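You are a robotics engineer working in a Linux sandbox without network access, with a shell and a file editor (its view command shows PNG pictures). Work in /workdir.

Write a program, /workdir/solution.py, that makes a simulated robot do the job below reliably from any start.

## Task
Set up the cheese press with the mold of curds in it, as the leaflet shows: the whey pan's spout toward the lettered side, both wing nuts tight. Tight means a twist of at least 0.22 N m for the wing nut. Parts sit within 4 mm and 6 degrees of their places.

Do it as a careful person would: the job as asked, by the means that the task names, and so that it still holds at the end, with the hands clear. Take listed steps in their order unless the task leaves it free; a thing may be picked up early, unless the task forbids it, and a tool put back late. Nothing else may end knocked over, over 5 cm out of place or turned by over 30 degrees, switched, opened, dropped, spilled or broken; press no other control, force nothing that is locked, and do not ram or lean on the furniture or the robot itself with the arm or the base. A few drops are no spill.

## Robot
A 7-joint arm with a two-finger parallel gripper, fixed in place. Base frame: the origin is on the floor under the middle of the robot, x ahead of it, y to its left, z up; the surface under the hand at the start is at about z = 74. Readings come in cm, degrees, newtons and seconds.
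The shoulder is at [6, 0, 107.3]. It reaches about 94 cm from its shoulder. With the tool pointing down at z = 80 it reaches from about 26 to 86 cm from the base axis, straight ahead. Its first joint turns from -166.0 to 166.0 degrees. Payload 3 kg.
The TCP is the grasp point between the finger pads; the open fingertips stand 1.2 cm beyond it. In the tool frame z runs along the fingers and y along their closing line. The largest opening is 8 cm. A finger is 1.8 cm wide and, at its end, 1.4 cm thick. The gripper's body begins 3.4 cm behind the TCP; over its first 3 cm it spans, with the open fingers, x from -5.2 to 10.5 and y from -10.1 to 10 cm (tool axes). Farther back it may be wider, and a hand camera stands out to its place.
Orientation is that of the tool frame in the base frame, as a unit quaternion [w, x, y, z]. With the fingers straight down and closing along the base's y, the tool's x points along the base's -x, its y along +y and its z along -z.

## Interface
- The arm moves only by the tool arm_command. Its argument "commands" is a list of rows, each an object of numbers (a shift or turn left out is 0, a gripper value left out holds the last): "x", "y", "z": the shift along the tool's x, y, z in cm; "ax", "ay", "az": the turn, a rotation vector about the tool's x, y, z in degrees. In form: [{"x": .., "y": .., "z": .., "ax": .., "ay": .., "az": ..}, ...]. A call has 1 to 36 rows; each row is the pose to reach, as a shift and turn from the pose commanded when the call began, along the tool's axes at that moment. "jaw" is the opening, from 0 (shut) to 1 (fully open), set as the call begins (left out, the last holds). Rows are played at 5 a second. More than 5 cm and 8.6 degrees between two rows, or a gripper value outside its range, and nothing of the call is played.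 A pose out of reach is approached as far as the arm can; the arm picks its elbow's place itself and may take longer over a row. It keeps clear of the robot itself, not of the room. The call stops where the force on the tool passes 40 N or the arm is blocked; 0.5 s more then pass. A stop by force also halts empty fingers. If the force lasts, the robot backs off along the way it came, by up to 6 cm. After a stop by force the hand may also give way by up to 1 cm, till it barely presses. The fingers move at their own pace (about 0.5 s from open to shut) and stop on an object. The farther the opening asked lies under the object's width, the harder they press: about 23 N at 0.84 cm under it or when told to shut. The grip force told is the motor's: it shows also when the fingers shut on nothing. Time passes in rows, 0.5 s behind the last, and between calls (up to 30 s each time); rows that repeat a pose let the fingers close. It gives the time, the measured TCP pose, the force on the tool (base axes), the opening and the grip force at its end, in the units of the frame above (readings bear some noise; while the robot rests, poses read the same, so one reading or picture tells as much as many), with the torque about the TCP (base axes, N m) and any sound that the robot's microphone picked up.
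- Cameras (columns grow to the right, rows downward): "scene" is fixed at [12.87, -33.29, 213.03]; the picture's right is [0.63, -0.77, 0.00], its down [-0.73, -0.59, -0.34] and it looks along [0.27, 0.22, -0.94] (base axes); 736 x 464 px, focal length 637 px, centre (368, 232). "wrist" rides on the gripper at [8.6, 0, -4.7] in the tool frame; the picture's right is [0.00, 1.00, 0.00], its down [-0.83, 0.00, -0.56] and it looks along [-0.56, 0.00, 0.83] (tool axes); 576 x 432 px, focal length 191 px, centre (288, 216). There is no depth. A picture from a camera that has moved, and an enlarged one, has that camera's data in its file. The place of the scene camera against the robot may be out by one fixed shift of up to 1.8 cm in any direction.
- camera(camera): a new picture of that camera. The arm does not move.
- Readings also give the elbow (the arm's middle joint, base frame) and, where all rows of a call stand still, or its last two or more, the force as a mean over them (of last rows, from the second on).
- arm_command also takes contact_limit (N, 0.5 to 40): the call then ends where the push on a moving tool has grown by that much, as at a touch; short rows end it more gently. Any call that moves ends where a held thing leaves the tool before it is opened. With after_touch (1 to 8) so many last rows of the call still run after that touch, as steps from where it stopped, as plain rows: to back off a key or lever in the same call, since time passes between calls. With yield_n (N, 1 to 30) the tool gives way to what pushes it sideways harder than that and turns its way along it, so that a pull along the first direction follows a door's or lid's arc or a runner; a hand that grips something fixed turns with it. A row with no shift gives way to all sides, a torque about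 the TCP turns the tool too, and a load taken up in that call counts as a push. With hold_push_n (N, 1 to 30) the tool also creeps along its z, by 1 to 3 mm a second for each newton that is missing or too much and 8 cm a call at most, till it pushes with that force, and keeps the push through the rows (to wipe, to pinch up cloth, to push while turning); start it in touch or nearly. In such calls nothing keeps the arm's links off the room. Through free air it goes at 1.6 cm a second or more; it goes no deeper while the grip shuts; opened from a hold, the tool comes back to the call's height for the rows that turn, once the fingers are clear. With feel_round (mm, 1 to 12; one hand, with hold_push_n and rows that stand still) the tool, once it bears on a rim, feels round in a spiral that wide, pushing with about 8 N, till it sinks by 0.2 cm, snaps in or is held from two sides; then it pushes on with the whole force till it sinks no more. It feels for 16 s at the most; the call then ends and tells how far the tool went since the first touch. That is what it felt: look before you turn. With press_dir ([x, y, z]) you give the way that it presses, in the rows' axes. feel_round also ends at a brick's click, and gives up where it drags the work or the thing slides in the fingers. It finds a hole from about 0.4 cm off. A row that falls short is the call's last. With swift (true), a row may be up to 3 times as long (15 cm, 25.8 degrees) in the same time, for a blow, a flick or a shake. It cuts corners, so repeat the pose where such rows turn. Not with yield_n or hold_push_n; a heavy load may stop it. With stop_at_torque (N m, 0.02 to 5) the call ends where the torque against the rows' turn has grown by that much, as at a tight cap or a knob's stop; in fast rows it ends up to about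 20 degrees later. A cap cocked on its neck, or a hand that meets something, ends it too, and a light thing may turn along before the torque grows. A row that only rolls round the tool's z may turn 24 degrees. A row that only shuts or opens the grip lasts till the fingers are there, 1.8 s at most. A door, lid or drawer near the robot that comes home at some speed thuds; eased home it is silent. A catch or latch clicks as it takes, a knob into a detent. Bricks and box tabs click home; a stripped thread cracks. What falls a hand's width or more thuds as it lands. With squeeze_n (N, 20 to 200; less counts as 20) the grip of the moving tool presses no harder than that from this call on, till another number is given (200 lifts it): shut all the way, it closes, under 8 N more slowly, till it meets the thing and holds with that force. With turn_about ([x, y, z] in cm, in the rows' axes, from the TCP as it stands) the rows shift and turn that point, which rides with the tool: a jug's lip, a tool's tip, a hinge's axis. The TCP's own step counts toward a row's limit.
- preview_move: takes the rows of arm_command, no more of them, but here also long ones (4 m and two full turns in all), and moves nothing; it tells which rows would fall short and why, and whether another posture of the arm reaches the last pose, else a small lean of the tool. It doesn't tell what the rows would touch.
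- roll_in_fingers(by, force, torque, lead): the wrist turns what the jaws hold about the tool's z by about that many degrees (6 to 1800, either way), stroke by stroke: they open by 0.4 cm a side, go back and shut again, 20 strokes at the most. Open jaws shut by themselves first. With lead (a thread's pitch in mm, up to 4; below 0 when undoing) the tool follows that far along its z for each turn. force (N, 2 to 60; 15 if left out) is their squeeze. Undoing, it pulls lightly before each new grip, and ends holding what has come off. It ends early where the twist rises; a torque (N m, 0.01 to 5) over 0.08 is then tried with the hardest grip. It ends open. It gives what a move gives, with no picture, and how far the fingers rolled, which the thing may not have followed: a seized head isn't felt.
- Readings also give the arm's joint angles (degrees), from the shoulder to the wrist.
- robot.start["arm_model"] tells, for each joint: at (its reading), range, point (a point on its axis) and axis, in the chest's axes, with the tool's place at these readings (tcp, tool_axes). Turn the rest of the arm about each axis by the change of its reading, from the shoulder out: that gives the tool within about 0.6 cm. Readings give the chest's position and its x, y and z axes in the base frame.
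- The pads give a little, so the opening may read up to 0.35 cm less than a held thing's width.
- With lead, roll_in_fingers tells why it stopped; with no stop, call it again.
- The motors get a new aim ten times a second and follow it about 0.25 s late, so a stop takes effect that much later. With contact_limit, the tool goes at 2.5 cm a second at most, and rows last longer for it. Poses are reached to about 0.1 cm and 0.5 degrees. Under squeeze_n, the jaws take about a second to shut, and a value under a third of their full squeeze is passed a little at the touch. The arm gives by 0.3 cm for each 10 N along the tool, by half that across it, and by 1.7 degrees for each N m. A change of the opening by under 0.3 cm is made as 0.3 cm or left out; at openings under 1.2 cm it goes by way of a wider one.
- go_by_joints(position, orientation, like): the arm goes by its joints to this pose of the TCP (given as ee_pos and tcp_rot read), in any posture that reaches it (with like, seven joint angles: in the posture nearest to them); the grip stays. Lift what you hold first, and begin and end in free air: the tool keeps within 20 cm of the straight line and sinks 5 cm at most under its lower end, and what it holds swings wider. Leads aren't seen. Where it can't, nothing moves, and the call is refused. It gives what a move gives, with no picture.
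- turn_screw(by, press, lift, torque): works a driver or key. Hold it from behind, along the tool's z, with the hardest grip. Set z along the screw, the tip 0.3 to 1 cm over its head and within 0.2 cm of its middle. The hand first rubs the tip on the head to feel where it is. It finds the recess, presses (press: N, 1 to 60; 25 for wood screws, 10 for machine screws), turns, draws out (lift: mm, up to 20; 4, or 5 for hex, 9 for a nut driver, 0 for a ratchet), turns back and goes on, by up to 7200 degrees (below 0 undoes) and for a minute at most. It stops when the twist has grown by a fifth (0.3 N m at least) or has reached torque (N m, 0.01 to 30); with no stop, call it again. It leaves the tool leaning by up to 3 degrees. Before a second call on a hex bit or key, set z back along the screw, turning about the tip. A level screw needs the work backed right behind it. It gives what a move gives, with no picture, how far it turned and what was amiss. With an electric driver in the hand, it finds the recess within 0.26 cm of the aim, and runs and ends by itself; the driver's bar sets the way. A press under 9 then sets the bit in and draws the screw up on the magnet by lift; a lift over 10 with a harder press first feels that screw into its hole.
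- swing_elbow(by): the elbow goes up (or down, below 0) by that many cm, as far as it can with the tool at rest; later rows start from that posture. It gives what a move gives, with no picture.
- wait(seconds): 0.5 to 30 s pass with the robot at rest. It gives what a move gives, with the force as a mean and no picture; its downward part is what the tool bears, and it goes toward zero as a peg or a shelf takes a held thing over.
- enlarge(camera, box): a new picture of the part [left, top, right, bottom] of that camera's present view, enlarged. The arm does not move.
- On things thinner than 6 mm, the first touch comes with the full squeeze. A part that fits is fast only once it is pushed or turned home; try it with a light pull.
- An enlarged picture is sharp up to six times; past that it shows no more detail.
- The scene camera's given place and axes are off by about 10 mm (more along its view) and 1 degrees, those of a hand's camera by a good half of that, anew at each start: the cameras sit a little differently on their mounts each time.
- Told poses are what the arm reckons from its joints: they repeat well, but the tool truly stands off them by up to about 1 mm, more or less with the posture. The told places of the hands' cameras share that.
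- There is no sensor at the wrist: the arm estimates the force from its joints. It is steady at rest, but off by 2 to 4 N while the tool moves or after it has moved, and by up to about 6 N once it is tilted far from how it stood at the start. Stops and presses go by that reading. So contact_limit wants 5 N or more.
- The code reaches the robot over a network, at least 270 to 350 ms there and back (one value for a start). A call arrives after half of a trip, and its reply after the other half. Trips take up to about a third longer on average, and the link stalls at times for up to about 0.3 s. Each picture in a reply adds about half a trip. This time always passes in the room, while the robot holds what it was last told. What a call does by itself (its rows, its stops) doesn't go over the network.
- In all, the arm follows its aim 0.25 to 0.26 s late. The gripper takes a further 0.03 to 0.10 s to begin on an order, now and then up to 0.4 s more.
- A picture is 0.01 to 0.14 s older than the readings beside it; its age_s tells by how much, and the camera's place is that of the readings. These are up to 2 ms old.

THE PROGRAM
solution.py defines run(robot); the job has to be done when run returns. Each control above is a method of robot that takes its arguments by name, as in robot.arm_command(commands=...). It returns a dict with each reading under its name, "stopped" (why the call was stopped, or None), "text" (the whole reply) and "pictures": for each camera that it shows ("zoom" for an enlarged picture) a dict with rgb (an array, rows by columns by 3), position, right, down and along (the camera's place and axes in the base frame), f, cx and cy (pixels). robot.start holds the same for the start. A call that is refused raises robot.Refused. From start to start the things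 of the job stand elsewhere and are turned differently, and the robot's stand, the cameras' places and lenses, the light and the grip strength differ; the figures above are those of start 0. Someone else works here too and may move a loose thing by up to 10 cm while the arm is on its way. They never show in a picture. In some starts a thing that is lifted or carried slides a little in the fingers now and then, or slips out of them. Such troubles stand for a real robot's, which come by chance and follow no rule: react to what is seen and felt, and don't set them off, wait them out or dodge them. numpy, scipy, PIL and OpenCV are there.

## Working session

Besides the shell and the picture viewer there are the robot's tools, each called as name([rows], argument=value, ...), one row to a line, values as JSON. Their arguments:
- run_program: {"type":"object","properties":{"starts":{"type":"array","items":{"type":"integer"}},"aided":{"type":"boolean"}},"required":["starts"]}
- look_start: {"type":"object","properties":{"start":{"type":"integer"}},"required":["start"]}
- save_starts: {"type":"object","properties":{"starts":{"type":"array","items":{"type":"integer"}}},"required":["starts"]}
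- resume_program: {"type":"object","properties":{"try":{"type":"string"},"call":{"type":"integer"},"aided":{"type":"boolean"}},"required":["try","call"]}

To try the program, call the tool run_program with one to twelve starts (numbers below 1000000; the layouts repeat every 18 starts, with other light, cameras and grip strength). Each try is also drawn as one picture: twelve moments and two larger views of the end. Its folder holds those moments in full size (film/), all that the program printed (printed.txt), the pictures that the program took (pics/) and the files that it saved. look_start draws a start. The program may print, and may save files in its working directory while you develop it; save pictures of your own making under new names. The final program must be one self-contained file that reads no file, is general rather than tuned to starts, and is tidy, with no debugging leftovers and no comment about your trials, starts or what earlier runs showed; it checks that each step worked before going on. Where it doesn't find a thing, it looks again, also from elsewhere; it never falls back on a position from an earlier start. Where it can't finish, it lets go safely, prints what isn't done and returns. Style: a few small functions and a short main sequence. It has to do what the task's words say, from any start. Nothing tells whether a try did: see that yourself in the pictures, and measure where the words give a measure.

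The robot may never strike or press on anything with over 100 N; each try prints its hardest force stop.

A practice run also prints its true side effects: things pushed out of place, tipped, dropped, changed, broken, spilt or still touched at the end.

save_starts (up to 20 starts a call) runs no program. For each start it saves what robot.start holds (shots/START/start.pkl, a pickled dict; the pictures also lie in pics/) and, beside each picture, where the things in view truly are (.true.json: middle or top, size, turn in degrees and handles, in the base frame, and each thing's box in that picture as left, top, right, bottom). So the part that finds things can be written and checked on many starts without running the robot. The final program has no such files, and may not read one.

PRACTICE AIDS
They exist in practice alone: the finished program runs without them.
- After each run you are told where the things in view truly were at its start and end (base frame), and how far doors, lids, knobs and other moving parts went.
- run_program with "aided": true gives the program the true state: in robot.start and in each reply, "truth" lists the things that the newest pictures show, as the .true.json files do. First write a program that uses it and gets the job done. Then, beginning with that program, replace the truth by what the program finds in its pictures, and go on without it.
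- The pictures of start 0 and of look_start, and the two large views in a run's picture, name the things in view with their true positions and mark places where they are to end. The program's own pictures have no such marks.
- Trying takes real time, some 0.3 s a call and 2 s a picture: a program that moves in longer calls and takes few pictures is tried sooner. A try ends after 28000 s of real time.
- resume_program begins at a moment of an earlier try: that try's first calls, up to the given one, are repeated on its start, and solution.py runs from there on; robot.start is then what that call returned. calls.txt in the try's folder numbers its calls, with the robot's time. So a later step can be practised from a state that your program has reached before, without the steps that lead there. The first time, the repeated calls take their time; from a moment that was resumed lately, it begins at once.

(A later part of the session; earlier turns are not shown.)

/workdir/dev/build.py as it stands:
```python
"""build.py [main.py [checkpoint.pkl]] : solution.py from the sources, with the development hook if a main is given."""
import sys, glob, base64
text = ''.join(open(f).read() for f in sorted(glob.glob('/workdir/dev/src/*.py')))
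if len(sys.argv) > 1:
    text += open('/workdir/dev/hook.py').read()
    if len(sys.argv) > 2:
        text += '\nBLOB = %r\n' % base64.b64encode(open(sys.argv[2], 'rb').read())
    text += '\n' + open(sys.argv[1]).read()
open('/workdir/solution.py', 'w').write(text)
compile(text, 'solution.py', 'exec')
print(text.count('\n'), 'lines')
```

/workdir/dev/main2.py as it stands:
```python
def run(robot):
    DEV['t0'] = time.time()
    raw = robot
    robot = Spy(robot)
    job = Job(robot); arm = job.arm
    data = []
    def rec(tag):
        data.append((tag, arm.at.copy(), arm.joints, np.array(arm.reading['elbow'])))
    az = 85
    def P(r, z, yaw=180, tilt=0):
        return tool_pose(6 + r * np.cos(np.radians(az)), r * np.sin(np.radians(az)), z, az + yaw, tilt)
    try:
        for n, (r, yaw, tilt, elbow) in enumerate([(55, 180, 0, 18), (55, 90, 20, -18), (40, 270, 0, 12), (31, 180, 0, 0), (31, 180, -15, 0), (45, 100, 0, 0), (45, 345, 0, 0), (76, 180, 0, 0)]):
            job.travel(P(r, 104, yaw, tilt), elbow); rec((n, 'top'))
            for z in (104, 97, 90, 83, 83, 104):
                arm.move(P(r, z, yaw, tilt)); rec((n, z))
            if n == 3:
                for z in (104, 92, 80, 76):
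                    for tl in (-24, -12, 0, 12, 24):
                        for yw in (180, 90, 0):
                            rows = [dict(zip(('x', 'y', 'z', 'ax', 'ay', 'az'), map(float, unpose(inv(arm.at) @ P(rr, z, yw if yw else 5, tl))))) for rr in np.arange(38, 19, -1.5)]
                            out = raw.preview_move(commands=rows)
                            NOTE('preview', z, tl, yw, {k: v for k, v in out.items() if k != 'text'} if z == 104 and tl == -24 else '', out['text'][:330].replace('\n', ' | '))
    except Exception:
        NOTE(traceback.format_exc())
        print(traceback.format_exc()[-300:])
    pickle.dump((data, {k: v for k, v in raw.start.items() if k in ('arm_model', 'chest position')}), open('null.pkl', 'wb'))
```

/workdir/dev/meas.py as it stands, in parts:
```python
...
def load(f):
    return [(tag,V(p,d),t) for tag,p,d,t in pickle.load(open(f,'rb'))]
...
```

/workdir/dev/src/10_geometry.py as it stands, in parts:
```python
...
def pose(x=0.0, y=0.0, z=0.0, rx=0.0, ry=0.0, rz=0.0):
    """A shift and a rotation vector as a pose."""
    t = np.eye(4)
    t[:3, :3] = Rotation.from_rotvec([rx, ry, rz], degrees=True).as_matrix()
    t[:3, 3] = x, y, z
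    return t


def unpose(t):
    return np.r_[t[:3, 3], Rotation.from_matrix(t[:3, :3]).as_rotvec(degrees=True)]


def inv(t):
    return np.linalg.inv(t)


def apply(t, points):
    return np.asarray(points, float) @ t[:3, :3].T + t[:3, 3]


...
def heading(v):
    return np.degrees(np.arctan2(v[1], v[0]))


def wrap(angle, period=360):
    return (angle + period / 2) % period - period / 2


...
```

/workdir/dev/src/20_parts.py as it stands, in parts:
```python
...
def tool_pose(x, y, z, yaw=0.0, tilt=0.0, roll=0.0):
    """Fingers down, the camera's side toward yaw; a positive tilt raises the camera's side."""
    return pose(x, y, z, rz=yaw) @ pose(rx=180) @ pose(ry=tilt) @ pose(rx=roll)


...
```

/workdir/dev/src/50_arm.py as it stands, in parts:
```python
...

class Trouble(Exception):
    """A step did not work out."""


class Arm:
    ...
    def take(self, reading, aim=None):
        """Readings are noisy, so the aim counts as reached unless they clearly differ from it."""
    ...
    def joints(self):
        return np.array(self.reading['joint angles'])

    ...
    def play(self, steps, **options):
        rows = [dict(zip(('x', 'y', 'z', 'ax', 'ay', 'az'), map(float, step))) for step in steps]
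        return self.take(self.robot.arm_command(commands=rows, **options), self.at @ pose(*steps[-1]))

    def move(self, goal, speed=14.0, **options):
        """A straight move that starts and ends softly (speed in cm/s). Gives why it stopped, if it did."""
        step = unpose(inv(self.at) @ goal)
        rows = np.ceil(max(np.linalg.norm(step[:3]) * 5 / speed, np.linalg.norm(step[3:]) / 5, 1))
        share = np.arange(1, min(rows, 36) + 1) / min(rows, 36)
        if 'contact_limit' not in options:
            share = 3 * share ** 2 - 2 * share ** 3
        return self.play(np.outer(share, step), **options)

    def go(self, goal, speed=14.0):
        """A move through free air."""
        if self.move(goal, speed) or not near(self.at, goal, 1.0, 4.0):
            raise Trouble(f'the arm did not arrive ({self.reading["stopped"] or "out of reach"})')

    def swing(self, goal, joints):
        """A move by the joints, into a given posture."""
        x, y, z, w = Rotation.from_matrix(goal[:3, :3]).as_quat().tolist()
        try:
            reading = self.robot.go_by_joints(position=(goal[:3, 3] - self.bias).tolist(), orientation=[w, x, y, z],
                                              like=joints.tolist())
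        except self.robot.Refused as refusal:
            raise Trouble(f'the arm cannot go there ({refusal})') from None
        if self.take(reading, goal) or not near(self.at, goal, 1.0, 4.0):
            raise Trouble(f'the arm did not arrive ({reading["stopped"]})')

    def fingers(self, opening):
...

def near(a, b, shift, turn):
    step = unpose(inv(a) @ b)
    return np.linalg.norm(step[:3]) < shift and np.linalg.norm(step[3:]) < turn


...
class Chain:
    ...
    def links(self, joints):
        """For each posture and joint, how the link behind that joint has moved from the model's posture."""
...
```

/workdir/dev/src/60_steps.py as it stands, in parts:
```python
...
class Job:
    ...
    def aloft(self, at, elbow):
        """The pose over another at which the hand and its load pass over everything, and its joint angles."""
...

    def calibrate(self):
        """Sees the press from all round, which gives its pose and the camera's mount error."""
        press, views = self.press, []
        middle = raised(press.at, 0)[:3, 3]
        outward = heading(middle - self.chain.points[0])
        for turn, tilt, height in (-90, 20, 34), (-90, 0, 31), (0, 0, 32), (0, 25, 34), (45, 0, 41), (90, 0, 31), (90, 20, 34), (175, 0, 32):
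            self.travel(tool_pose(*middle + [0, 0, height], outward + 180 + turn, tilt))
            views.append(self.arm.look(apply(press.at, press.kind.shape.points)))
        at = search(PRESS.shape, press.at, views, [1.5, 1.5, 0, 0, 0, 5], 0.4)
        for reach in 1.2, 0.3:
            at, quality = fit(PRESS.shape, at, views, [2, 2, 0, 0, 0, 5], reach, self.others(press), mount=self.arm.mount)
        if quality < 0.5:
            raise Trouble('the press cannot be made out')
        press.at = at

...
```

run_program(starts=[0], aided=true)

```text
start 0: the program ran to its end; ended at 2 s after 2 calls; force stops 0; side effects: none; picture: runs/010_start0/film.png
truly, at the start (base frame, cm): cheese press middle [47.3, 4.0, 85.5], turned -90.0 degrees; whey pan middle [39.8, 31.8, 75.0], turned 33.0 degrees; cheese mold middle [41.9, -18.3, 78.1], turned -29.0 degrees; follower disc middle [40.5, -40.3, 75.6], turned 78.0 degrees; pusher block middle [45.0, 49.0, 76.2], turned 13.0 degrees; pressure bar middle [54.6, 34.6, 74.9], turned -88.0 degrees; press spring middle [34.7, -7.1, 75.7], turned 166.0 degrees; press spring middle [59.7, -9.7, 75.7], turned -70.0 degrees; top bar middle [62.1, 27.2, 74.8], turned -97.0 degrees; wing nut middle [61.0, -21.9, 75.2], turned 139.0 degrees; wing nut middle [58.8, -32.3, 75.2], turned -102.0 degrees; leaflet middle [80.7, -20.7, 87.3], turned -88.0 degrees
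truly, at the end (base frame, cm): cheese press middle [47.3, 4.0, 85.5], turned -90.0 degrees; whey pan middle [39.8, 31.8, 75.0], turned 33.0 degrees; cheese mold middle [41.9, -18.3, 78.1], turned -29.0 degrees; follower disc middle [40.5, -40.3, 75.6], turned 78.0 degrees; pusher block middle [45.0, 49.0, 76.2], turned 13.0 degrees; pressure bar middle [54.6, 34.6, 74.9], turned -88.0 degrees; press spring middle [34.7, -7.1, 75.7], turned 166.0 degrees; press spring middle [59.7, -9.7, 75.7], turned -70.0 degrees; top bar middle [62.1, 27.2, 74.8], turned -97.0 degrees; wing nut middle [61.0, -21.9, 75.2], turned 139.0 degrees; wing nut middle [58.8, -32.3, 75.2], turned -102.0 degrees; leaflet middle [80.7, -20.7, 87.3], turned -88.0 degrees
, line 651, in travel
    self.arm.swing(*self.aloft(at, elbow))
    ~~~~~~~~~~~~~~^^^^^^^^^^^^^^^^^^^^^^^^
  File "solution.py", line 484, in swing
    raise Trouble(f'the arm cannot go there ({refusal})') from None
<run_path>.Trouble: the arm cannot go there (it found no way there; nothing moved)
```

```bash
cd /workdir; python3 - <<'E'
p='dev/src/60_steps.py'; s=open(p).read()
s=s.replace("""        self.arm.swing(*self.aloft(at, elbow))
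""","""        goal, joints = self.aloft(at, elbow)
        legs = int(np.linalg.norm(goal[:3, 3] - self.arm.at[:3, 3]) // 45) + 1
        between = np.linspace(self.arm.joints, joints, legs + 1)[1:-1]
        for posture in between:
            self.arm.swing(self.chain.links(posture[None])[0, 6] @ self.chain.tool, posture)
        self.arm.swing(goal, joints)
""")
open(p,'w').write(s)
E
python3 dev/build.py dev/main2.py
```

```text
899 lines
```

run_program(starts=[0], aided=true)

```text
start 0: the program ran to its end; ended at 5 s after 3 calls; force stops 0; side effects: curd press is still touched; picture: runs/011_start0/film.png
truly, at the start (base frame, cm): cheese press middle [47.3, 4.0, 85.5], turned -90.0 degrees; whey pan middle [39.8, 31.8, 75.0], turned 33.0 degrees; cheese mold middle [41.9, -18.3, 78.1], turned -29.0 degrees; follower disc middle [40.5, -40.3, 75.6], turned 78.0 degrees; pusher block middle [45.0, 49.0, 76.2], turned 13.0 degrees; pressure bar middle [54.6, 34.6, 74.9], turned -88.0 degrees; press spring middle [34.7, -7.1, 75.7], turned 166.0 degrees; press spring middle [59.7, -9.7, 75.7], turned -70.0 degrees; top bar middle [62.1, 27.2, 74.8], turned -97.0 degrees; wing nut middle [61.0, -21.9, 75.2], turned 139.0 degrees; wing nut middle [58.8, -32.3, 75.2], turned -102.0 degrees; leaflet middle [80.7, -20.7, 87.3], turned -88.0 degrees
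truly, at the end (base frame, cm): cheese press middle [49.0, 15.4, 87.7], turned -60.0 degrees; whey pan middle [39.8, 31.8, 75.0], turned 33.0 degrees; cheese mold middle [41.9, -18.3, 78.1], turned -29.0 degrees; follower disc middle [40.5, -40.3, 75.6], turned 78.0 degrees; pusher block middle [45.0, 49.0, 76.2], turned 13.0 degrees; pressure bar middle [54.3, 39.2, 74.9], turned -93.0 degrees; press spring middle [34.7, -7.1, 75.7], turned 166.0 degrees; press spring middle [59.7, -9.7, 75.7], turned -70.0 degrees; top bar middle [62.1, 27.2, 74.8], turned -97.0 degrees; wing nut middle [61.0, -21.9, 75.2], turned 139.0 degrees; wing nut middle [58.8, -32.3, 75.2], turned -102.0 degrees
  File "solution.py", line 656, in travel
    self.arm.swing(goal, joints)
    ~~~~~~~~~~~~~~^^^^^^^^^^^^^^
  File "solution.py", line 484, in swing
    raise Trouble(f'the arm cannot go there ({refusal})') from None
<run_path>.Trouble: the arm cannot go there (it found no way there; nothing moved)
```

```bash
cd /workdir; cut -c1-300 runs/011_start0/log.txt | head -8
```

```text
   #1 1s arm 2 [-0.01  0.01 -3.53  0.   -0.    0.  ]  -> [ 44.8  -18.63 103.72] F [-1.2 -0.7 -0.6] M [ 0.1  -0.22  0.02] w 8.0 0.1 -11  
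   #2 4s go_ 0   -> [47.22 20.96 95.87] F [ 3.2 -8.7  7.2] M [0.35 0.51 0.13] w 7.88 0.1 [ 86   6 -61 130  10  64 -19]  
   REFUSED go_by_joints it found no way there; nothing moved
Traceback (most recent call last):
  File "solution.py", line 886, in run
    job.travel(P(r, 104, yaw, tilt), elbow); rec((n, 'top'))
    ~~~~~~~~~~^^^^^^^^^^^^^^^^^^^^^^^^^^^^^
  File "solution.py", line 656, in travel
```

View /workdir/runs/011_start0/film.png

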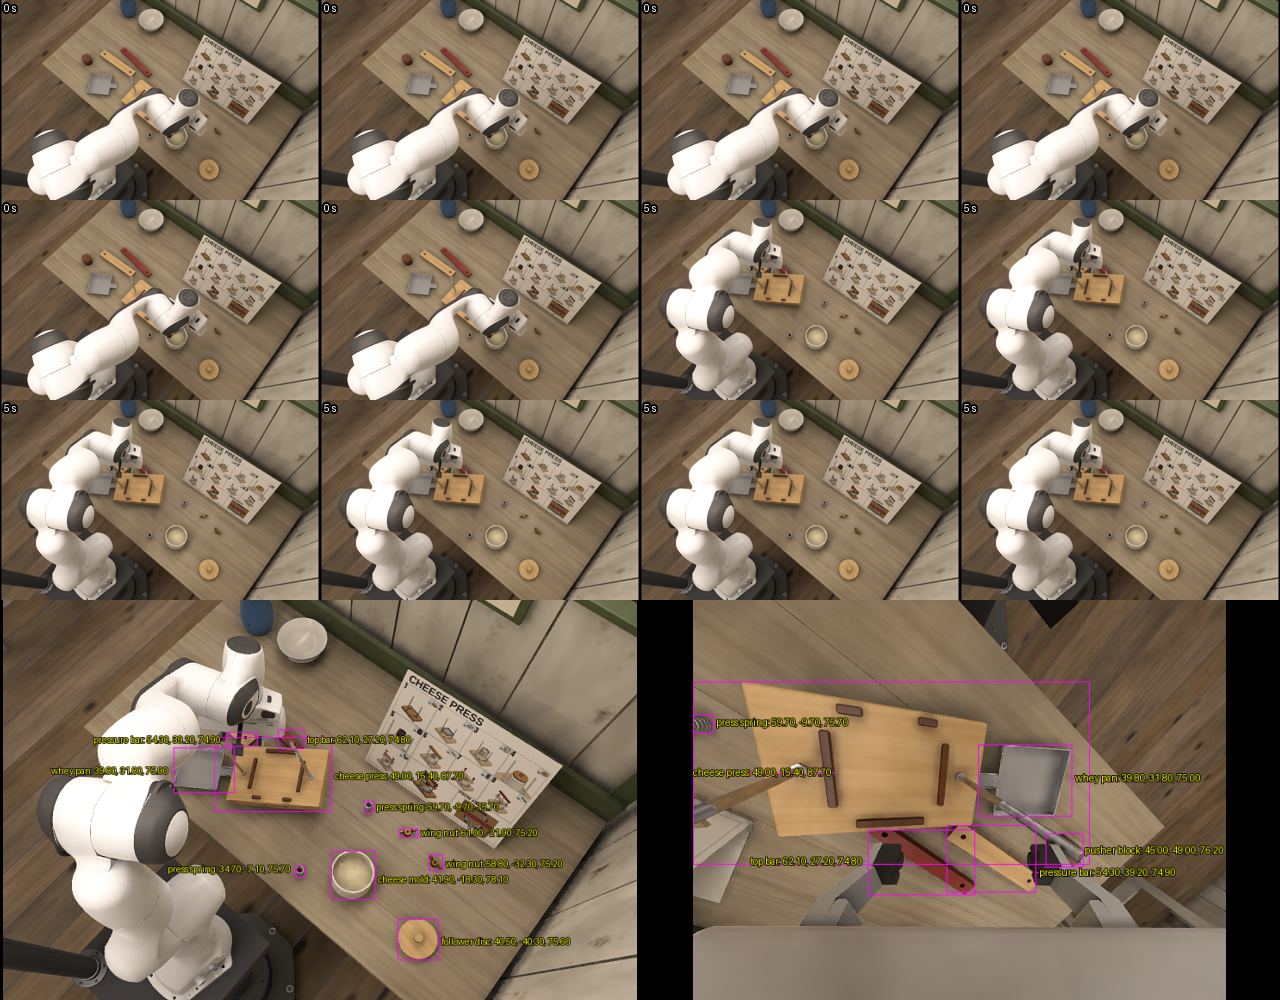

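```bash
cd /workdir; python3 - <<'E'
p='dev/src/60_steps.py'; s=open(p).read()
a=s.index("        goal, joints = self.aloft(at, elbow)\n"); b=s.index("    def calibrate")
s=s[:a]+"""        goal, joints = self.aloft(at, elbow)
        self.arm.glide(goal, joints[6])
        if elbow:
            self.arm.swing(goal, joints)

"""+s[b:]
open(p,'w').write(s)
p='dev/src/50_arm.py'; s=open(p).read()
s=s.replace("""    def swing(self, goal, joints):""","""    def glide(self, goal, roll):
        \"\"\"A move round the robot's axis that brings the last joint to about roll.\"\"\"
        begin, end = polar(self.at, self.joints[6]), polar(goal, roll)
        length = np.abs(end - begin) * [np.radians(max(begin[1], end[1])), 1, 1, 0, 0, 0]
        turn = abs(end[0] - begin[0] + end[3] - begin[3]) + np.linalg.norm((end - begin)[4:])
        rows = int(max(np.linalg.norm(length) / 2.8, turn / 5)) + 2
        path = [unpolar(begin + (end - begin) * share) for share in eased(rows)]
        for first in range(0, rows, 36):
            if self.play([unpose(inv(self.at) @ at) for at in path[first:first + 36]]):
                break
        self.expect(goal)

    def expect(self, goal):
        if self.reading['stopped'] or not near(self.at, goal, 1.0, 4.0):
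            raise Trouble(f'the arm did not arrive ({self.reading["stopped"] or "out of reach"})')

    def swing(self, goal, joints):""")
s=s.replace("""        share = np.arange(1, min(rows, 36) + 1) / min(rows, 36)
        if 'contact_limit' not in options:
            share = 3 * share ** 2 - 2 * share ** 3
        return self.play(np.outer(share, step), **options)
""","""        share = np.arange(1, rows + 1) / rows if 'contact_limit' in options else eased(rows)
        return self.play(np.outer(share, step), **options)
""")
s=s.replace("""        rows = np.ceil(max(np.linalg.norm(step[:3]) * 5 / speed, np.linalg.norm(step[3:]) / 5, 1))
""","""        rows = min(int(max(np.linalg.norm(step[:3]) * 5 / speed, np.linalg.norm(step[3:]) / 5)) + 1, 36)
""")
s=s.replace("""        if self.move(goal, speed) or not near(self.at, goal, 1.0, 4.0):
            raise Trouble(f'the arm did not arrive ({self.reading["stopped"] or "out of reach"})')
""","""        self.move(goal, speed)
        self.expect(goal)
""")
s=s.replace("""        if self.take(reading, goal) or not near(self.at, goal, 1.0, 4.0):
            raise Trouble(f'the arm did not arrive ({reading["stopped"]})')
""","""        self.take(reading, goal)
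        self.expect(goal)
""")
s=s.replace("""def near(a, b, shift, turn):""","""def eased(rows):
    share = np.arange(1, rows + 1) / rows
    return 3 * share ** 2 - 2 * share ** 3


def polar(at, roll):
    \"\"\"A tool pose as azimuth, radius, height, twist (the one nearest to the last joint's roll) and lean.\"\"\"
    out = at[:2, 3] - SHOULDER
    lean = Rotation.align_vectors(-at[:3, 2], [0, 0, 1])[0]
    yaw = heading(lean.inv().apply(at[:3, 0]))
    twist = wrap(yaw - heading(out) - 180 + roll) - roll
    return np.r_[heading(out), np.linalg.norm(out), at[2, 3], twist, apply(pose(rz=-heading(out)), lean.as_rotvec(degrees=True))[:2]]


def unpolar(values):
    azimuth, radius, z, twist, rx, ry = values
    return pose(*SHOULDER, rz=azimuth) @ pose(radius, 0, z, rx, ry) @ tool_pose(0, 0, 0, 180 + twist)


def near(a, b, shift, turn):""")
s=s.replace("""class Trouble(Exception):""","""SHOULDER = np.array([6.0, 0.0])


class Trouble(Exception):""").replace("the arm\n\n\nSHOULDER","the arm\n\nSHOULDER")
open(p,'w').write(s)
p='dev/main2.py'; s=open(p).read()
s=s.replace("(55, 180, 0, 18), (55, 90, 20, -18), (40, 270, 0, 12)","(55, 180, 0, 0), (55, 180, 0, 12), (55, 90, 20, 0), (40, 270, 0, -9)").replace("n == 3","n == 4")
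open(p,'w').write(s)
E
cat > dev/t1.py <<'E'
exec(open('/workdir/dev/off.py').read())
t=tool_pose(30,40,100,77,20,10)
print(polar(t,100), np.abs(unpolar(polar(t,100))-t).max())
E
python3 dev/t1.py; python3 dev/build.py dev/main2.py
```

```text
[  59.04   46.65  100.   -160.27   15.81  -15.68] 3.3306690738754696e-16
932 lines
```

run_program(starts=[0], aided=true)

```text
start 0: the program ran to its end; ended at 161 s after 129 calls; force stops 0; side effects: none; picture: runs/012_start0/film.png
truly, at the start (base frame, cm): cheese press middle [47.3, 4.0, 85.5], turned -90.0 degrees; whey pan middle [39.8, 31.8, 75.0], turned 33.0 degrees; cheese mold middle [41.9, -18.3, 78.1], turned -29.0 degrees; follower disc middle [40.5, -40.3, 75.6], turned 78.0 degrees; pusher block middle [45.0, 49.0, 76.2], turned 13.0 degrees; pressure bar middle [54.6, 34.6, 74.9], turned -88.0 degrees; press spring middle [34.7, -7.1, 75.7], turned 166.0 degrees; press spring middle [59.7, -9.7, 75.7], turned -70.0 degrees; top bar middle [62.1, 27.2, 74.8], turned -97.0 degrees; wing nut middle [61.0, -21.9, 75.2], turned 139.0 degrees; wing nut middle [58.8, -32.3, 75.2], turned -102.0 degrees; leaflet middle [80.7, -20.7, 87.3], turned -88.0 degrees
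truly, at the end (base frame, cm): cheese press middle [47.3, 4.0, 85.5], turned -90.0 degrees; whey pan middle [39.8, 31.8, 75.0], turned 33.0 degrees; cheese mold middle [41.9, -18.3, 78.1], turned -29.0 degrees; follower disc middle [40.5, -40.3, 75.6], turned 78.0 degrees; pusher block middle [45.0, 49.0, 76.2], turned 13.0 degrees; pressure bar middle [54.6, 34.6, 74.9], turned -88.0 degrees; press spring middle [34.7, -7.1, 75.7], turned 166.0 degrees; press spring middle [59.7, -9.7, 75.7], turned -70.0 degrees; top bar middle [62.1, 27.2, 74.8], turned -97.0 degrees; wing nut middle [61.0, -21.9, 75.2], turned 139.0 degrees; wing nut middle [58.8, -32.3, 75.2], turned -102.0 degrees
```

```bash
cd /workdir; cat > dev/t1.py <<'E'
exec(open('/workdir/dev/off.py').read())
data,start=pickle.load(open('runs/012_start0/null.pkl','rb'))
for tag,at,j,e in data:
    p=polar(at,j[6]); a=np.radians(p[0]); left=np.array([-np.sin(a),np.cos(a)])
    print(tag,p.round(0)[1:],j.round(),'elbow left',round((e[:2]-SHOULDER)@left,1))
E
python3 dev/t1.py; grep preview runs/012_start0/log.txt | head -3 | cut -c1-900;  grep preview runs/012_start0/log.txt | tail -n +4| cut -c1-200 | sed 's/the arm would//g' | awk 'NR%1==0' | cut -c1-150
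```

```text
(0, 'top') [ 55. 104.   0.   0.  -0.] [ 68.   2.  17. 120.  -1.  57.   1.] elbow left -0.4
(0, 104) [ 55. 104.  -0.   0.  -0.] [ 68.   2.  17. 120.  -1.  57.   1.] elbow left -0.4
(0, 97) [55. 97. -0.  0. -0.] [ 68.   8.  18. 125.  -3.  48.   2.] elbow left -1.3
(0, 90) [55. 90. -0.  0. -0.] [ 68.  16.  17. 127.  -7.  38.   5.] elbow left -2.4
(0, 83) [55. 83.  0.  0. -0.] [ 69.  24.  15. 127. -12.  30.   8.] elbow left -3.5
(0, 83) [55. 83.  0.  0. -0.] [ 69.  24.  15. 127. -12.  30.   8.] elbow left -3.5
(0, 104) [ 55. 104.   0.   0.  -0.] [ 64.   2.  21. 120.  -1.  57.   1.] elbow left -0.5
(1, 'top') [ 55. 104.   0.   0.  -0.] [158.   8. -75. 121.   9.  58.  -6.] elbow left 3.7
(1, 104) [ 55. 104.   0.   0.  -0.] [158.   8. -75. 121.   9.  58.  -6.] elbow left 3.7
(1, 97) [55. 97. -0.  0. -0.] [141.  14. -58. 125.  16.  49. -11.] elbow left 6.0
(1, 90) [55. 90.  0.  0. -0.] [134.  22. -49. 126.  26.  42. -18.] elbow left 8.7
(1, 83) [55. 83.  0.  0. -0.] [127.  31. -40. 125.  35.  36. -24.] elbow left 10.6
(1, 83) [55. 83.  0.  0. -0.] [127.  31. -40. 125.  35.  36. -24.] elbow left 10.6
(1, 104) [ 55. 104.  -0.   0.  -0.] [144.   4. -60. 121.   4.  57.  -3.] elbow left 1.9
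(2, 'top') [ 55. 104. -90.  20.  -0.] [140.   8. -62. 119.  30.  64.  68.] elbow left 2.5
(2, 104) [ 55. 104. -90.  20.  -0.] [140.   8. -62. 119.  30.  64.  68.] elbow left 2.3
(2, 97) [ 55.  97. -90.  20.  -0.] [136.  17. -58. 122.  40.  59.  59.] elbow left 5.8
(2, 90) [ 55.  90. -90.  20.  -0.] [130.  26. -52. 123.  51.  56.  50.] elbow left 8.5
(2, 83) [ 55.  83. -90.  20.  -0.] [125.  34. -45. 121.  60.  52.  43.] elbow left 10.1
(2, 83) [ 55.  83. -90.  20.  -0.] [125.  34. -45. 121.  60.  52.  43.] elbow left 10.1
(2, 104) [ 55. 104. -90.  20.  -0.] [140.   7. -62. 119.  30.  64.  68.] elbow left 2.2
(3, 'top') [ 40. 104.  90.   0.   0.] [117. -27. -31. 148. -16.  57. -77.] elbow left -7.9
(3, 104) [ 40. 104.  90.   0.   0.] [117. -28. -31. 148. -17.  57. -77.] elbow left -8.1
(3, 97) [40. 97. 90.  0.  0.] [117. -20. -33. 153. -16.  45. -78.] elbow left -6.0
(3, 90) [40. 90. 90.  0.  0.] [119.  -8. -36. 156.  -9.  31. -84.] elbow left -2.7
(3, 83) [40. 83. 90.  0.  0.] [ 123.    8.  -35.  156.   15.   18. -101.] elbow left 3.2
(3, 83) [40. 83. 90.  0.  0.] [ 123.    8.  -35.  156.   15.   18. -101.] elbow left 3.2
(3, 104) [ 40. 104.  90.   0.   0.] [120. -28. -33. 148. -18.  58. -76.] elbow left -8.8
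(4, 'top') [ 31. 104.   0.   0.  -0.] [ 97. -43. -12. 162.  -9.  61.   8.] elbow left -4.8
(4, 104) [ 31. 104.   0.   0.  -0.] [ 97. -43. -12. 162.  -9.  61.   8.] elbow left -4.8
(4, 97) [31. 97.  0.  0. -0.] [ 96. -36. -12. 168. -10.  48.   7.] elbow left -4.0
(4, 90) [31. 90.  0.  0. -0.] [ 97. -23. -15. 172. -11.  31.   7.] elbow left -3.1
(4, 83) [31. 83. -0.  0. -0.] [100.  -4. -17. 172.  -5.  12.   3.] elbow left -0.9
(4, 83) [31. 83.  0.  0. -0.] [100.  -4. -17. 172.  -6.  12.   4.] elbow left -0.9
(4, 104) [ 31. 104.  -0.   0.  -0.] [ 97. -44. -12. 162.  -9.  62.   8.] elbow left -4.9
(5, 'top') [ 33. 104.   0.   0. -15.] [ 95. -48. -11. 169. -12.  45.   9.] elbow left -4.6
(5, 104) [ 31. 104.   0.   0. -15.] [ 94. -54. -10. 172. -12.  47.   8.] elbow left -4.7
(5, 97) [ 31.  97.   0.   0. -15.] [124. -59. -52. 174. -60.  51.  39.] elbow left -20.7
(5, 90) [ 31.  96.  -0.  -0. -15.] [127. -60. -56. 174. -64.  52.  42.] elbow left -21.8
(5, 83) [ 31.  96.  -0.  -0. -15.] [127. -60. -56. 174. -64.  52.  41.] elbow left -21.8
(5, 83) [ 31.  96.  -0.  -0. -15.] [127. -60. -56. 174. -64.  52.  41.] elbow left -21.8
(5, 104) [ 31. 104.   0.   0. -15.] [128. -70. -44. 168. -51.  66.  37.] elbow left -22.9
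(6, 'top') [ 45. 104. -80.   0.  -0.] [136. -23. -49. 139. -20.  58.  96.] elbow left -9.5
(6, 104) [ 45. 104. -80.   0.  -0.] [136. -23. -49. 139. -20.  58.  96.] elbow left -9.5
(6, 97) [ 45.  97. -80.   0.  -0.] [138. -13. -53. 144. -15.  45.  91.] elbow left -6.0
(6, 90) [ 45.  90. -80.   0.  -0.] [141.   2. -56. 147.   3.  32.  78.] elbow left 0.8
(6, 83) [ 45.  83. -80.   0.  -0.] [131.  17. -42. 146.  29.  24.  59.] elbow left 7.1
(6, 83) [ 45.  83. -80.   0.  -0.] [131.  17. -42. 146.  29.  24.  59.] elbow left 7.1
(6, 104) [ 45. 104. -80.   0.  -0.] [133. -21. -46. 139. -18.  57.  94.] elbow left -8.6
(7, 'top') [ 45. 104. 165.  -0.   0.] [ 144.  -27.  -56.  139.  -25.   60. -146.] elbow left -12.1
(7, 104) [ 45. 104. 165.  -0.   0.] [ 144.  -27.  -56.  139.  -25.   60. -146.] elbow left -12.1
(7, 97) [ 45.  97. 165.  -0.   0.] [ 144.  -15.  -59.  144.  -18.   46. -152.] elbow left -7.4
(7, 90) [ 45.  90. 165.  -0.   0.] [ 141.    2.  -56.  147.    3.   32. -167.] elbow left 0.8
(7, 83) [ 45.  83. 165.  -0.   0.] [ 131.   17.  -41.  146.   28.   24. -185.] elbow left 7.0
(7, 83) [ 45.  83. 165.  -0.   0.] [ 131.   17.  -41.  146.   28.   24. -185.] elbow left 7.0
(7, 104) [ 45. 104. 165.  -0.   0.] [ 134.  -22.  -46.  139.  -18.   57. -151.] elbow left -8.7
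(8, 'top') [ 76. 104.   0.   0.   0.] [110.  53. -49.  56.  37.  84. -14.] elbow left 6.4
(8, 104) [ 76. 104.   0.   0.   0.] [110.  53. -49.  56.  37.  84. -14.] elbow left 6.4
(8, 97) [76. 97.  0.  0.  0.] [112.  56. -49.  63.  40.  76. -16.] elbow left 7.9
(8, 90) [76. 90.  0.  0.  0.] [113.  60. -47.  66.  42.  70. -18.] elbow left 8.8
(8, 83) [76. 83. -0.  0.  0.] [111.  65. -43.  66.  43.  64. -18.] elbow left 8.7
(8, 83) [76. 83. -0.  0.  0.] [111.  65. -43.  66.  43.  64. -18.] elbow left 8.7
(8, 104) [ 76. 104.   0.   0.   0.] [110.  53. -50.  56.  38.  84. -14.] elbow left 6.5
preview 104 -24 180 {'stopped': None, 'would fall short': "row 7, 8, 9, 10, 11, 12, 13 (row 7: the arm would meet the robot's body; short by 0.6 cm and 0.0 degrees; no clear posture reaches the last pose from here; it does with the tool turned by [-23.0, -17.0, -9.0] degrees about the base axes)", 'truth': [{'name': 'cheese press', 'centre': [47.3, 4.0, 85.5], 'size': [26.0, 16.5, 23.1], 'yaw': -90.0, 'tilt': 0, 'foot_top_z': [74.0, 97.1]}, {'name': 'whey pan', 'centre': [39.8, 31.8, 75.0], 'size': [12.2, 15.5, 2.0], 'yaw': 33.0, 'tilt': 0, 'foot_top_z': [74.0, 76.0]}, {'name': 'cheese mold', 'centre': [41.9, -18.3, 78.1], 'size': [10.5, 10.5, 8.2], 'yaw': -29.0, 'tilt': 0, 'foot_top_z': [74.0, 82.2]}, {'name': 'follower disc', 'centre': [40.5, -40.3, 75.6], 'size': [9.6, 9.6, 3.3], 'yaw': 78.0, 'tilt': 0, 'foot_top_z': [74.0, 77.3]}, {'name': 'pusher block', 'centre': [45.0, 49.0, 76.2]
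preview 104 -24 90 {'stopped': None, 'every row is in reach': '', 'truth': [{'name': 'cheese press', 'centre': [47.3, 4.0, 85.5], 'size': [26.0, 16.5, 23.1], 'yaw': -90.0, 'tilt': 0, 'foot_top_z': [74.0, 97.1]}, {'name': 'whey pan', 'centre': [39.8, 31.8, 75.0], 'size': [12.2, 15.5, 2.0], 'yaw': 33.0, 'tilt': 0, 'foot_top_z': [74.0, 76.0]}, {'name': 'cheese mold', 'centre': [41.9, -18.3, 78.1], 'size': [10.5, 10.5, 8.2], 'yaw': -29.0, 'tilt': 0, 'foot_top_z': [74.0, 82.2]}, {'name': 'follower disc', 'centre': [40.5, -40.3, 75.6], 'size': [9.6, 9.6, 3.3], 'yaw': 78.0, 'tilt': 0, 'foot_top_z': [74.0, 77.3]}, {'name': 'pusher block', 'centre': [45.0, 49.0, 76.2], 'size': [5.4, 5.4, 4.4], 'yaw': 13.0, 'tilt': 0, 'foot_top_z': [74.0, 78.4]}, {'name': 'pressure bar', 'centre': [54.6, 34.6, 74.9], 'size': [23.6, 4.2, 1.8], 'yaw': -88.0, 'tilt': 0, 'foot_top_z': [74.0, 75.8]}, {'name': 'press sp
preview 104 -24 0 {'stopped': None, 'would fall short': "row 1, 2, 3, 4, 5, 6, 7, 8, 9, 10, 11, 12, 13 (row 1: the arm would meet the robot's body; short by 1.5 cm and 38.0 degrees; another posture of the arm reaches the last pose)", 'truth': [{'name': 'cheese press', 'centre': [47.3, 4.0, 85.5], 'size': [26.0, 16.5, 23.1], 'yaw': -90.0, 'tilt': 0, 'foot_top_z': [74.0, 97.1]}, {'name': 'whey pan', 'centre': [39.8, 31.8, 75.0], 'size': [12.2, 15.5, 2.0], 'yaw': 33.0, 'tilt': 0, 'foot_top_z': [74.0, 76.0]}, {'name': 'cheese mold', 'centre': [41.9, -18.3, 78.1], 'size': [10.5, 10.5, 8.2], 'yaw': -29.0, 'tilt': 0, 'foot_top_z': [74.0, 82.2]}, {'name': 'follower disc', 'centre': [40.5, -40.3, 75.6], 'size': [9.6, 9.6, 3.3], 'yaw': 78.0, 'tilt': 0, 'foot_top_z': [74.0, 77.3]}, {'name': 'pusher block', 'centre': [45.0, 49.0, 76.2], 'size': [5.4, 5.4, 4.4], 'yaw': 13.0, 'tilt': 0, 'foot_top_z':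 
preview 104 -12 180  would fall short: row 11, 12, 13 (row 11:  meet the robot's body; short by 0.7 cm and 0.0 degrees; no clear posture reaches the l
preview 104 -12 90  every row is in reach
preview 104 -12 0  would fall short: row 1, 2, 3, 4, 5, 6, 7, 8, 9, 10, 11, 12, 13 (row 1:  meet the robot's body; short by 1.3 cm and 32.0 degrees; a
preview 104 0 180  every row is in reach
preview 104 0 90  every row is in reach
preview 104 0 0  would fall short: row 1, 2, 3, 4, 5, 6, 7, 8, 9, 10, 11, 12, 13 (row 1:  meet the robot's body; short by 1.1 cm and 27.0 degrees; ano
preview 104 12 180  every row is in reach
preview 104 12 90  every row is in reach
preview 104 12 0  would fall short: row 1, 2, 3, 4, 5, 6, 7, 8, 9, 10, 11, 12, 13 (row 1:  meet the robot's body; short by 0.8 cm and 21.0 degrees; no
preview 104 24 180  every row is in reach
preview 104 24 90  every row is in reach
preview 104 24 0  would fall short: row 1, 2, 3, 4, 5, 6, 7, 8, 9, 10, 11, 12, 13 (row 1:  meet the robot's body; short by 0.5 cm and 13.0 degrees; no
preview 92 -24 180  would fall short: row 4, 5, 6, 7, 8, 9, 10, 11, 12, 13 (row 4:  meet the robot's body; short by 0.4 cm and 0.0 degrees; no clear p
preview 92 -24 90  would fall short: row 8, 9, 10, 11, 12, 13 (row 8: joint 4, 7 at its end (1 is at the shoulder); short by 0.3 cm and 0.0 degrees; n
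preview 92 -24 0  would fall short: row 1, 2, 3, 4, 5, 6, 7, 8, 9, 10, 11, 12, 13 (row 1:  meet the robot's body; short by 3.3 cm and 42.0 degrees; an
preview 92 -12 180  would fall short: row 6, 7, 8, 9, 10, 11, 12, 13 (row 6:  meet the robot's body; short by 0.7 cm and 0.0 degrees; another posture 
preview 92 -12 90  would fall short: row 8, 9, 10, 11, 12, 13 (row 8: joint 4, 7 at its end (1 is at the shoulder); short by 0.7 cm and 0.0 degrees; n
preview 92 -12 0  would fall short: row 1, 2, 3, 4, 5, 6, 7, 8, 9, 10, 11, 12, 13 (row 1:  meet the robot's body; short by 2.7 cm and 34.0 degrees; no
preview 92 0 180  would fall short: row 9, 10, 11, 12, 13 (row 9:  meet the robot's body; short by 0.7 cm and 0.0 degrees; no clear posture reaches th
preview 92 0 90  would fall short: row 9, 10, 11, 12, 13 (row 9:  meet the robot's body; short by 1.3 cm and 0.0 degrees; no clear posture reaches the
preview 92 0 0  would fall short: row 1, 2, 3, 4, 5, 6, 7, 8, 9, 10, 11, 12, 13 (row 1:  meet the robot's body; short by 1.9 cm and 25.0 degrees; no c
preview 92 12 180  would fall short: row 13 (row 13:  meet the robot's body; short by 1.3 cm and 0.0 degrees; no clear posture reaches the last pose f
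preview 92 12 90  would fall short: row 10, 11, 12, 13 (row 10:  meet the robot's body; short by 1.5 cm and 0.0 degrees; no clear posture reaches the 
preview 92 12 0  would fall short: row 1, 2, 3, 4, 5, 6, 7, 8, 9, 10, 11, 12, 13 (row 1:  meet the robot's body; short by 1.0 cm and 12.0 degrees; ano
preview 92 24 180  every row is in reach
preview 92 24 90  would fall short: row 11, 12, 13 (row 11:  meet the robot's body; short by 1.5 cm and 0.0 degrees; no clear posture reaches the last
preview 92 24 0  would fall short: row 5, 6, 7, 8, 9, 10, 11, 12, 13 (row 5:  meet the robot's body; short by 0.9 cm and 0.0 degrees; no clear posture
preview 80 -24 180  would fall short: row 3, 4, 5, 6, 7, 8, 9, 10, 11, 12, 13 (row 3: joint 6 at its end (1 is at the shoulder); short by 0.9 cm and 1
preview 80 -24 90  would fall short: row 1, 9, 10, 11, 12, 13 (row 1:  meet the robot's body; short by 0.6 cm and 2.0 degrees; another posture of the 
preview 80 -24 0  would fall short: row 1, 2, 3, 4, 5, 6, 7, 8, 9, 10, 11, 12, 13 (row 1:  meet the robot's body; short by 6.0 cm and 41.0 degrees; an
preview 80 -12 180  would fall short: row 13 (row 13:  meet the robot's body; short by 1.7 cm and 0.0 degrees; no clear posture reaches the last pose 
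preview 80 -12 90  would fall short: row 8, 9, 10, 11, 12, 13 (row 8: joint 1, 4, 7 at its end (1 is at the shoulder); short by 0.9 cm and 0.0 degrees
preview 80 -12 0  would fall short: row 1, 2, 3, 4, 5, 6, 7, 8, 9, 10, 11, 12, 13 (row 1:  meet the robot's body; short by 4.6 cm and 32.0 degrees; an
preview 80 0 180  would fall short: row 10, 11, 12, 13 (row 10: joint 1, 4 at its end (1 is at the shoulder); short by 1.5 cm and 0.0 degrees; another
preview 80 0 90  would fall short: row 11, 12, 13 (row 11:  meet the robot's body; short by 1.1 cm and 0.0 degrees; another posture of the arm reaches
preview 80 0 0  would fall short: row 1, 2, 3, 4, 5, 6, 7, 8, 9, 10, 11, 12, 13 (row 1:  meet the robot's body; short by 2.3 cm and 16.0 degrees; anot
preview 80 12 180  would fall short: row 12, 13 (row 12:  meet the robot's body; short by 0.9 cm and 0.0 degrees; another posture of the arm reaches t
preview 80 12 90  would fall short: row 11, 12, 13 (row 11: joint 4 at its end (1 is at the shoulder); short by 0.6 cm and 0.0 degrees; another postur
preview 80 12 0  every row is in reach
preview 80 24 180  every row is in reach
preview 80 24 90  would fall short: row 11, 12, 13 (row 11: joint 4 at its end (1 is at the shoulder); short by 0.6 cm and 0.0 degrees; another postur
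preview 80 24 0  would fall short: row 9, 10, 11, 12, 13 (row 9:  meet the robot's body; short by 1.3 cm and 0.0 degrees; no clear posture reaches the
preview 76 -24 180  would fall short: row 1, 2, 3, 4, 5, 6, 7, 8, 9, 10, 11, 12, 13 (row 1: joint 6 at its end (1 is at the shoulder); short by 2.0 cm
preview 76 -24 90  would fall short: row 1, 2, 3, 4, 5, 6, 7, 8, 9, 10, 11, 12, 13 (row 1:  meet the robot's body; short by 2.4 cm and 8.0 degrees; no
preview 76 -24 0  would fall short: row 1, 2, 3, 4, 5, 6, 7, 8, 9, 10, 11, 12, 13 (row 1:  meet the robot's body; short by 7.7 cm and 47.0 degrees; an
preview 76 -12 180  would fall short: row 8, 9, 10, 11, 12, 13 (row 8: joint 4, 6 at its end (1 is at the shoulder); short by 0.9 cm and 0.0 degrees; 
preview 76 -12 90  would fall short: row 13 (row 13:  meet the robot's body; short by 0.4 cm and 0.0 degrees; no clear posture reaches the last pose f
preview 76 -12 0  would fall short: row 1, 2, 3, 4, 5, 6, 7, 8, 9, 10, 11, 12, 13 (row 1:  meet the robot's body; short by 5.6 cm and 34.0 degrees; an
preview 76 0 180  would fall short: row 13 (row 13: joint 4, 6 at its end (1 is at the shoulder); short by 1.2 cm and 0.0 degrees; no clear posture re
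preview 76 0 90  would fall short: row 13 (row 13: joint 4, 6 at its end (1 is at the shoulder); short by 1.2 cm and 0.0 degrees; no clear posture rea
preview 76 0 0  would fall short: row 1, 2, 3, 4, 5 (row 1:  meet the robot's body; short by 2.7 cm and 16.0 degrees; another posture of the arm reach
preview 76 12 180  every row is in reach
preview 76 12 90  would fall short: row 13 (row 13:  meet the robot's body; short by 0.4 cm and 0.0 degrees; no clear posture reaches the last pose fr
preview 76 12 0  every row is in reach
preview 76 24 180  every row is in reach
preview 76 24 90  every row is in reach
preview 76 24 0  would fall short: row 10, 11, 12, 13 (row 10:  meet the robot's body; short by 0.4 cm and 0.0 degrees; no clear posture reaches the l
```

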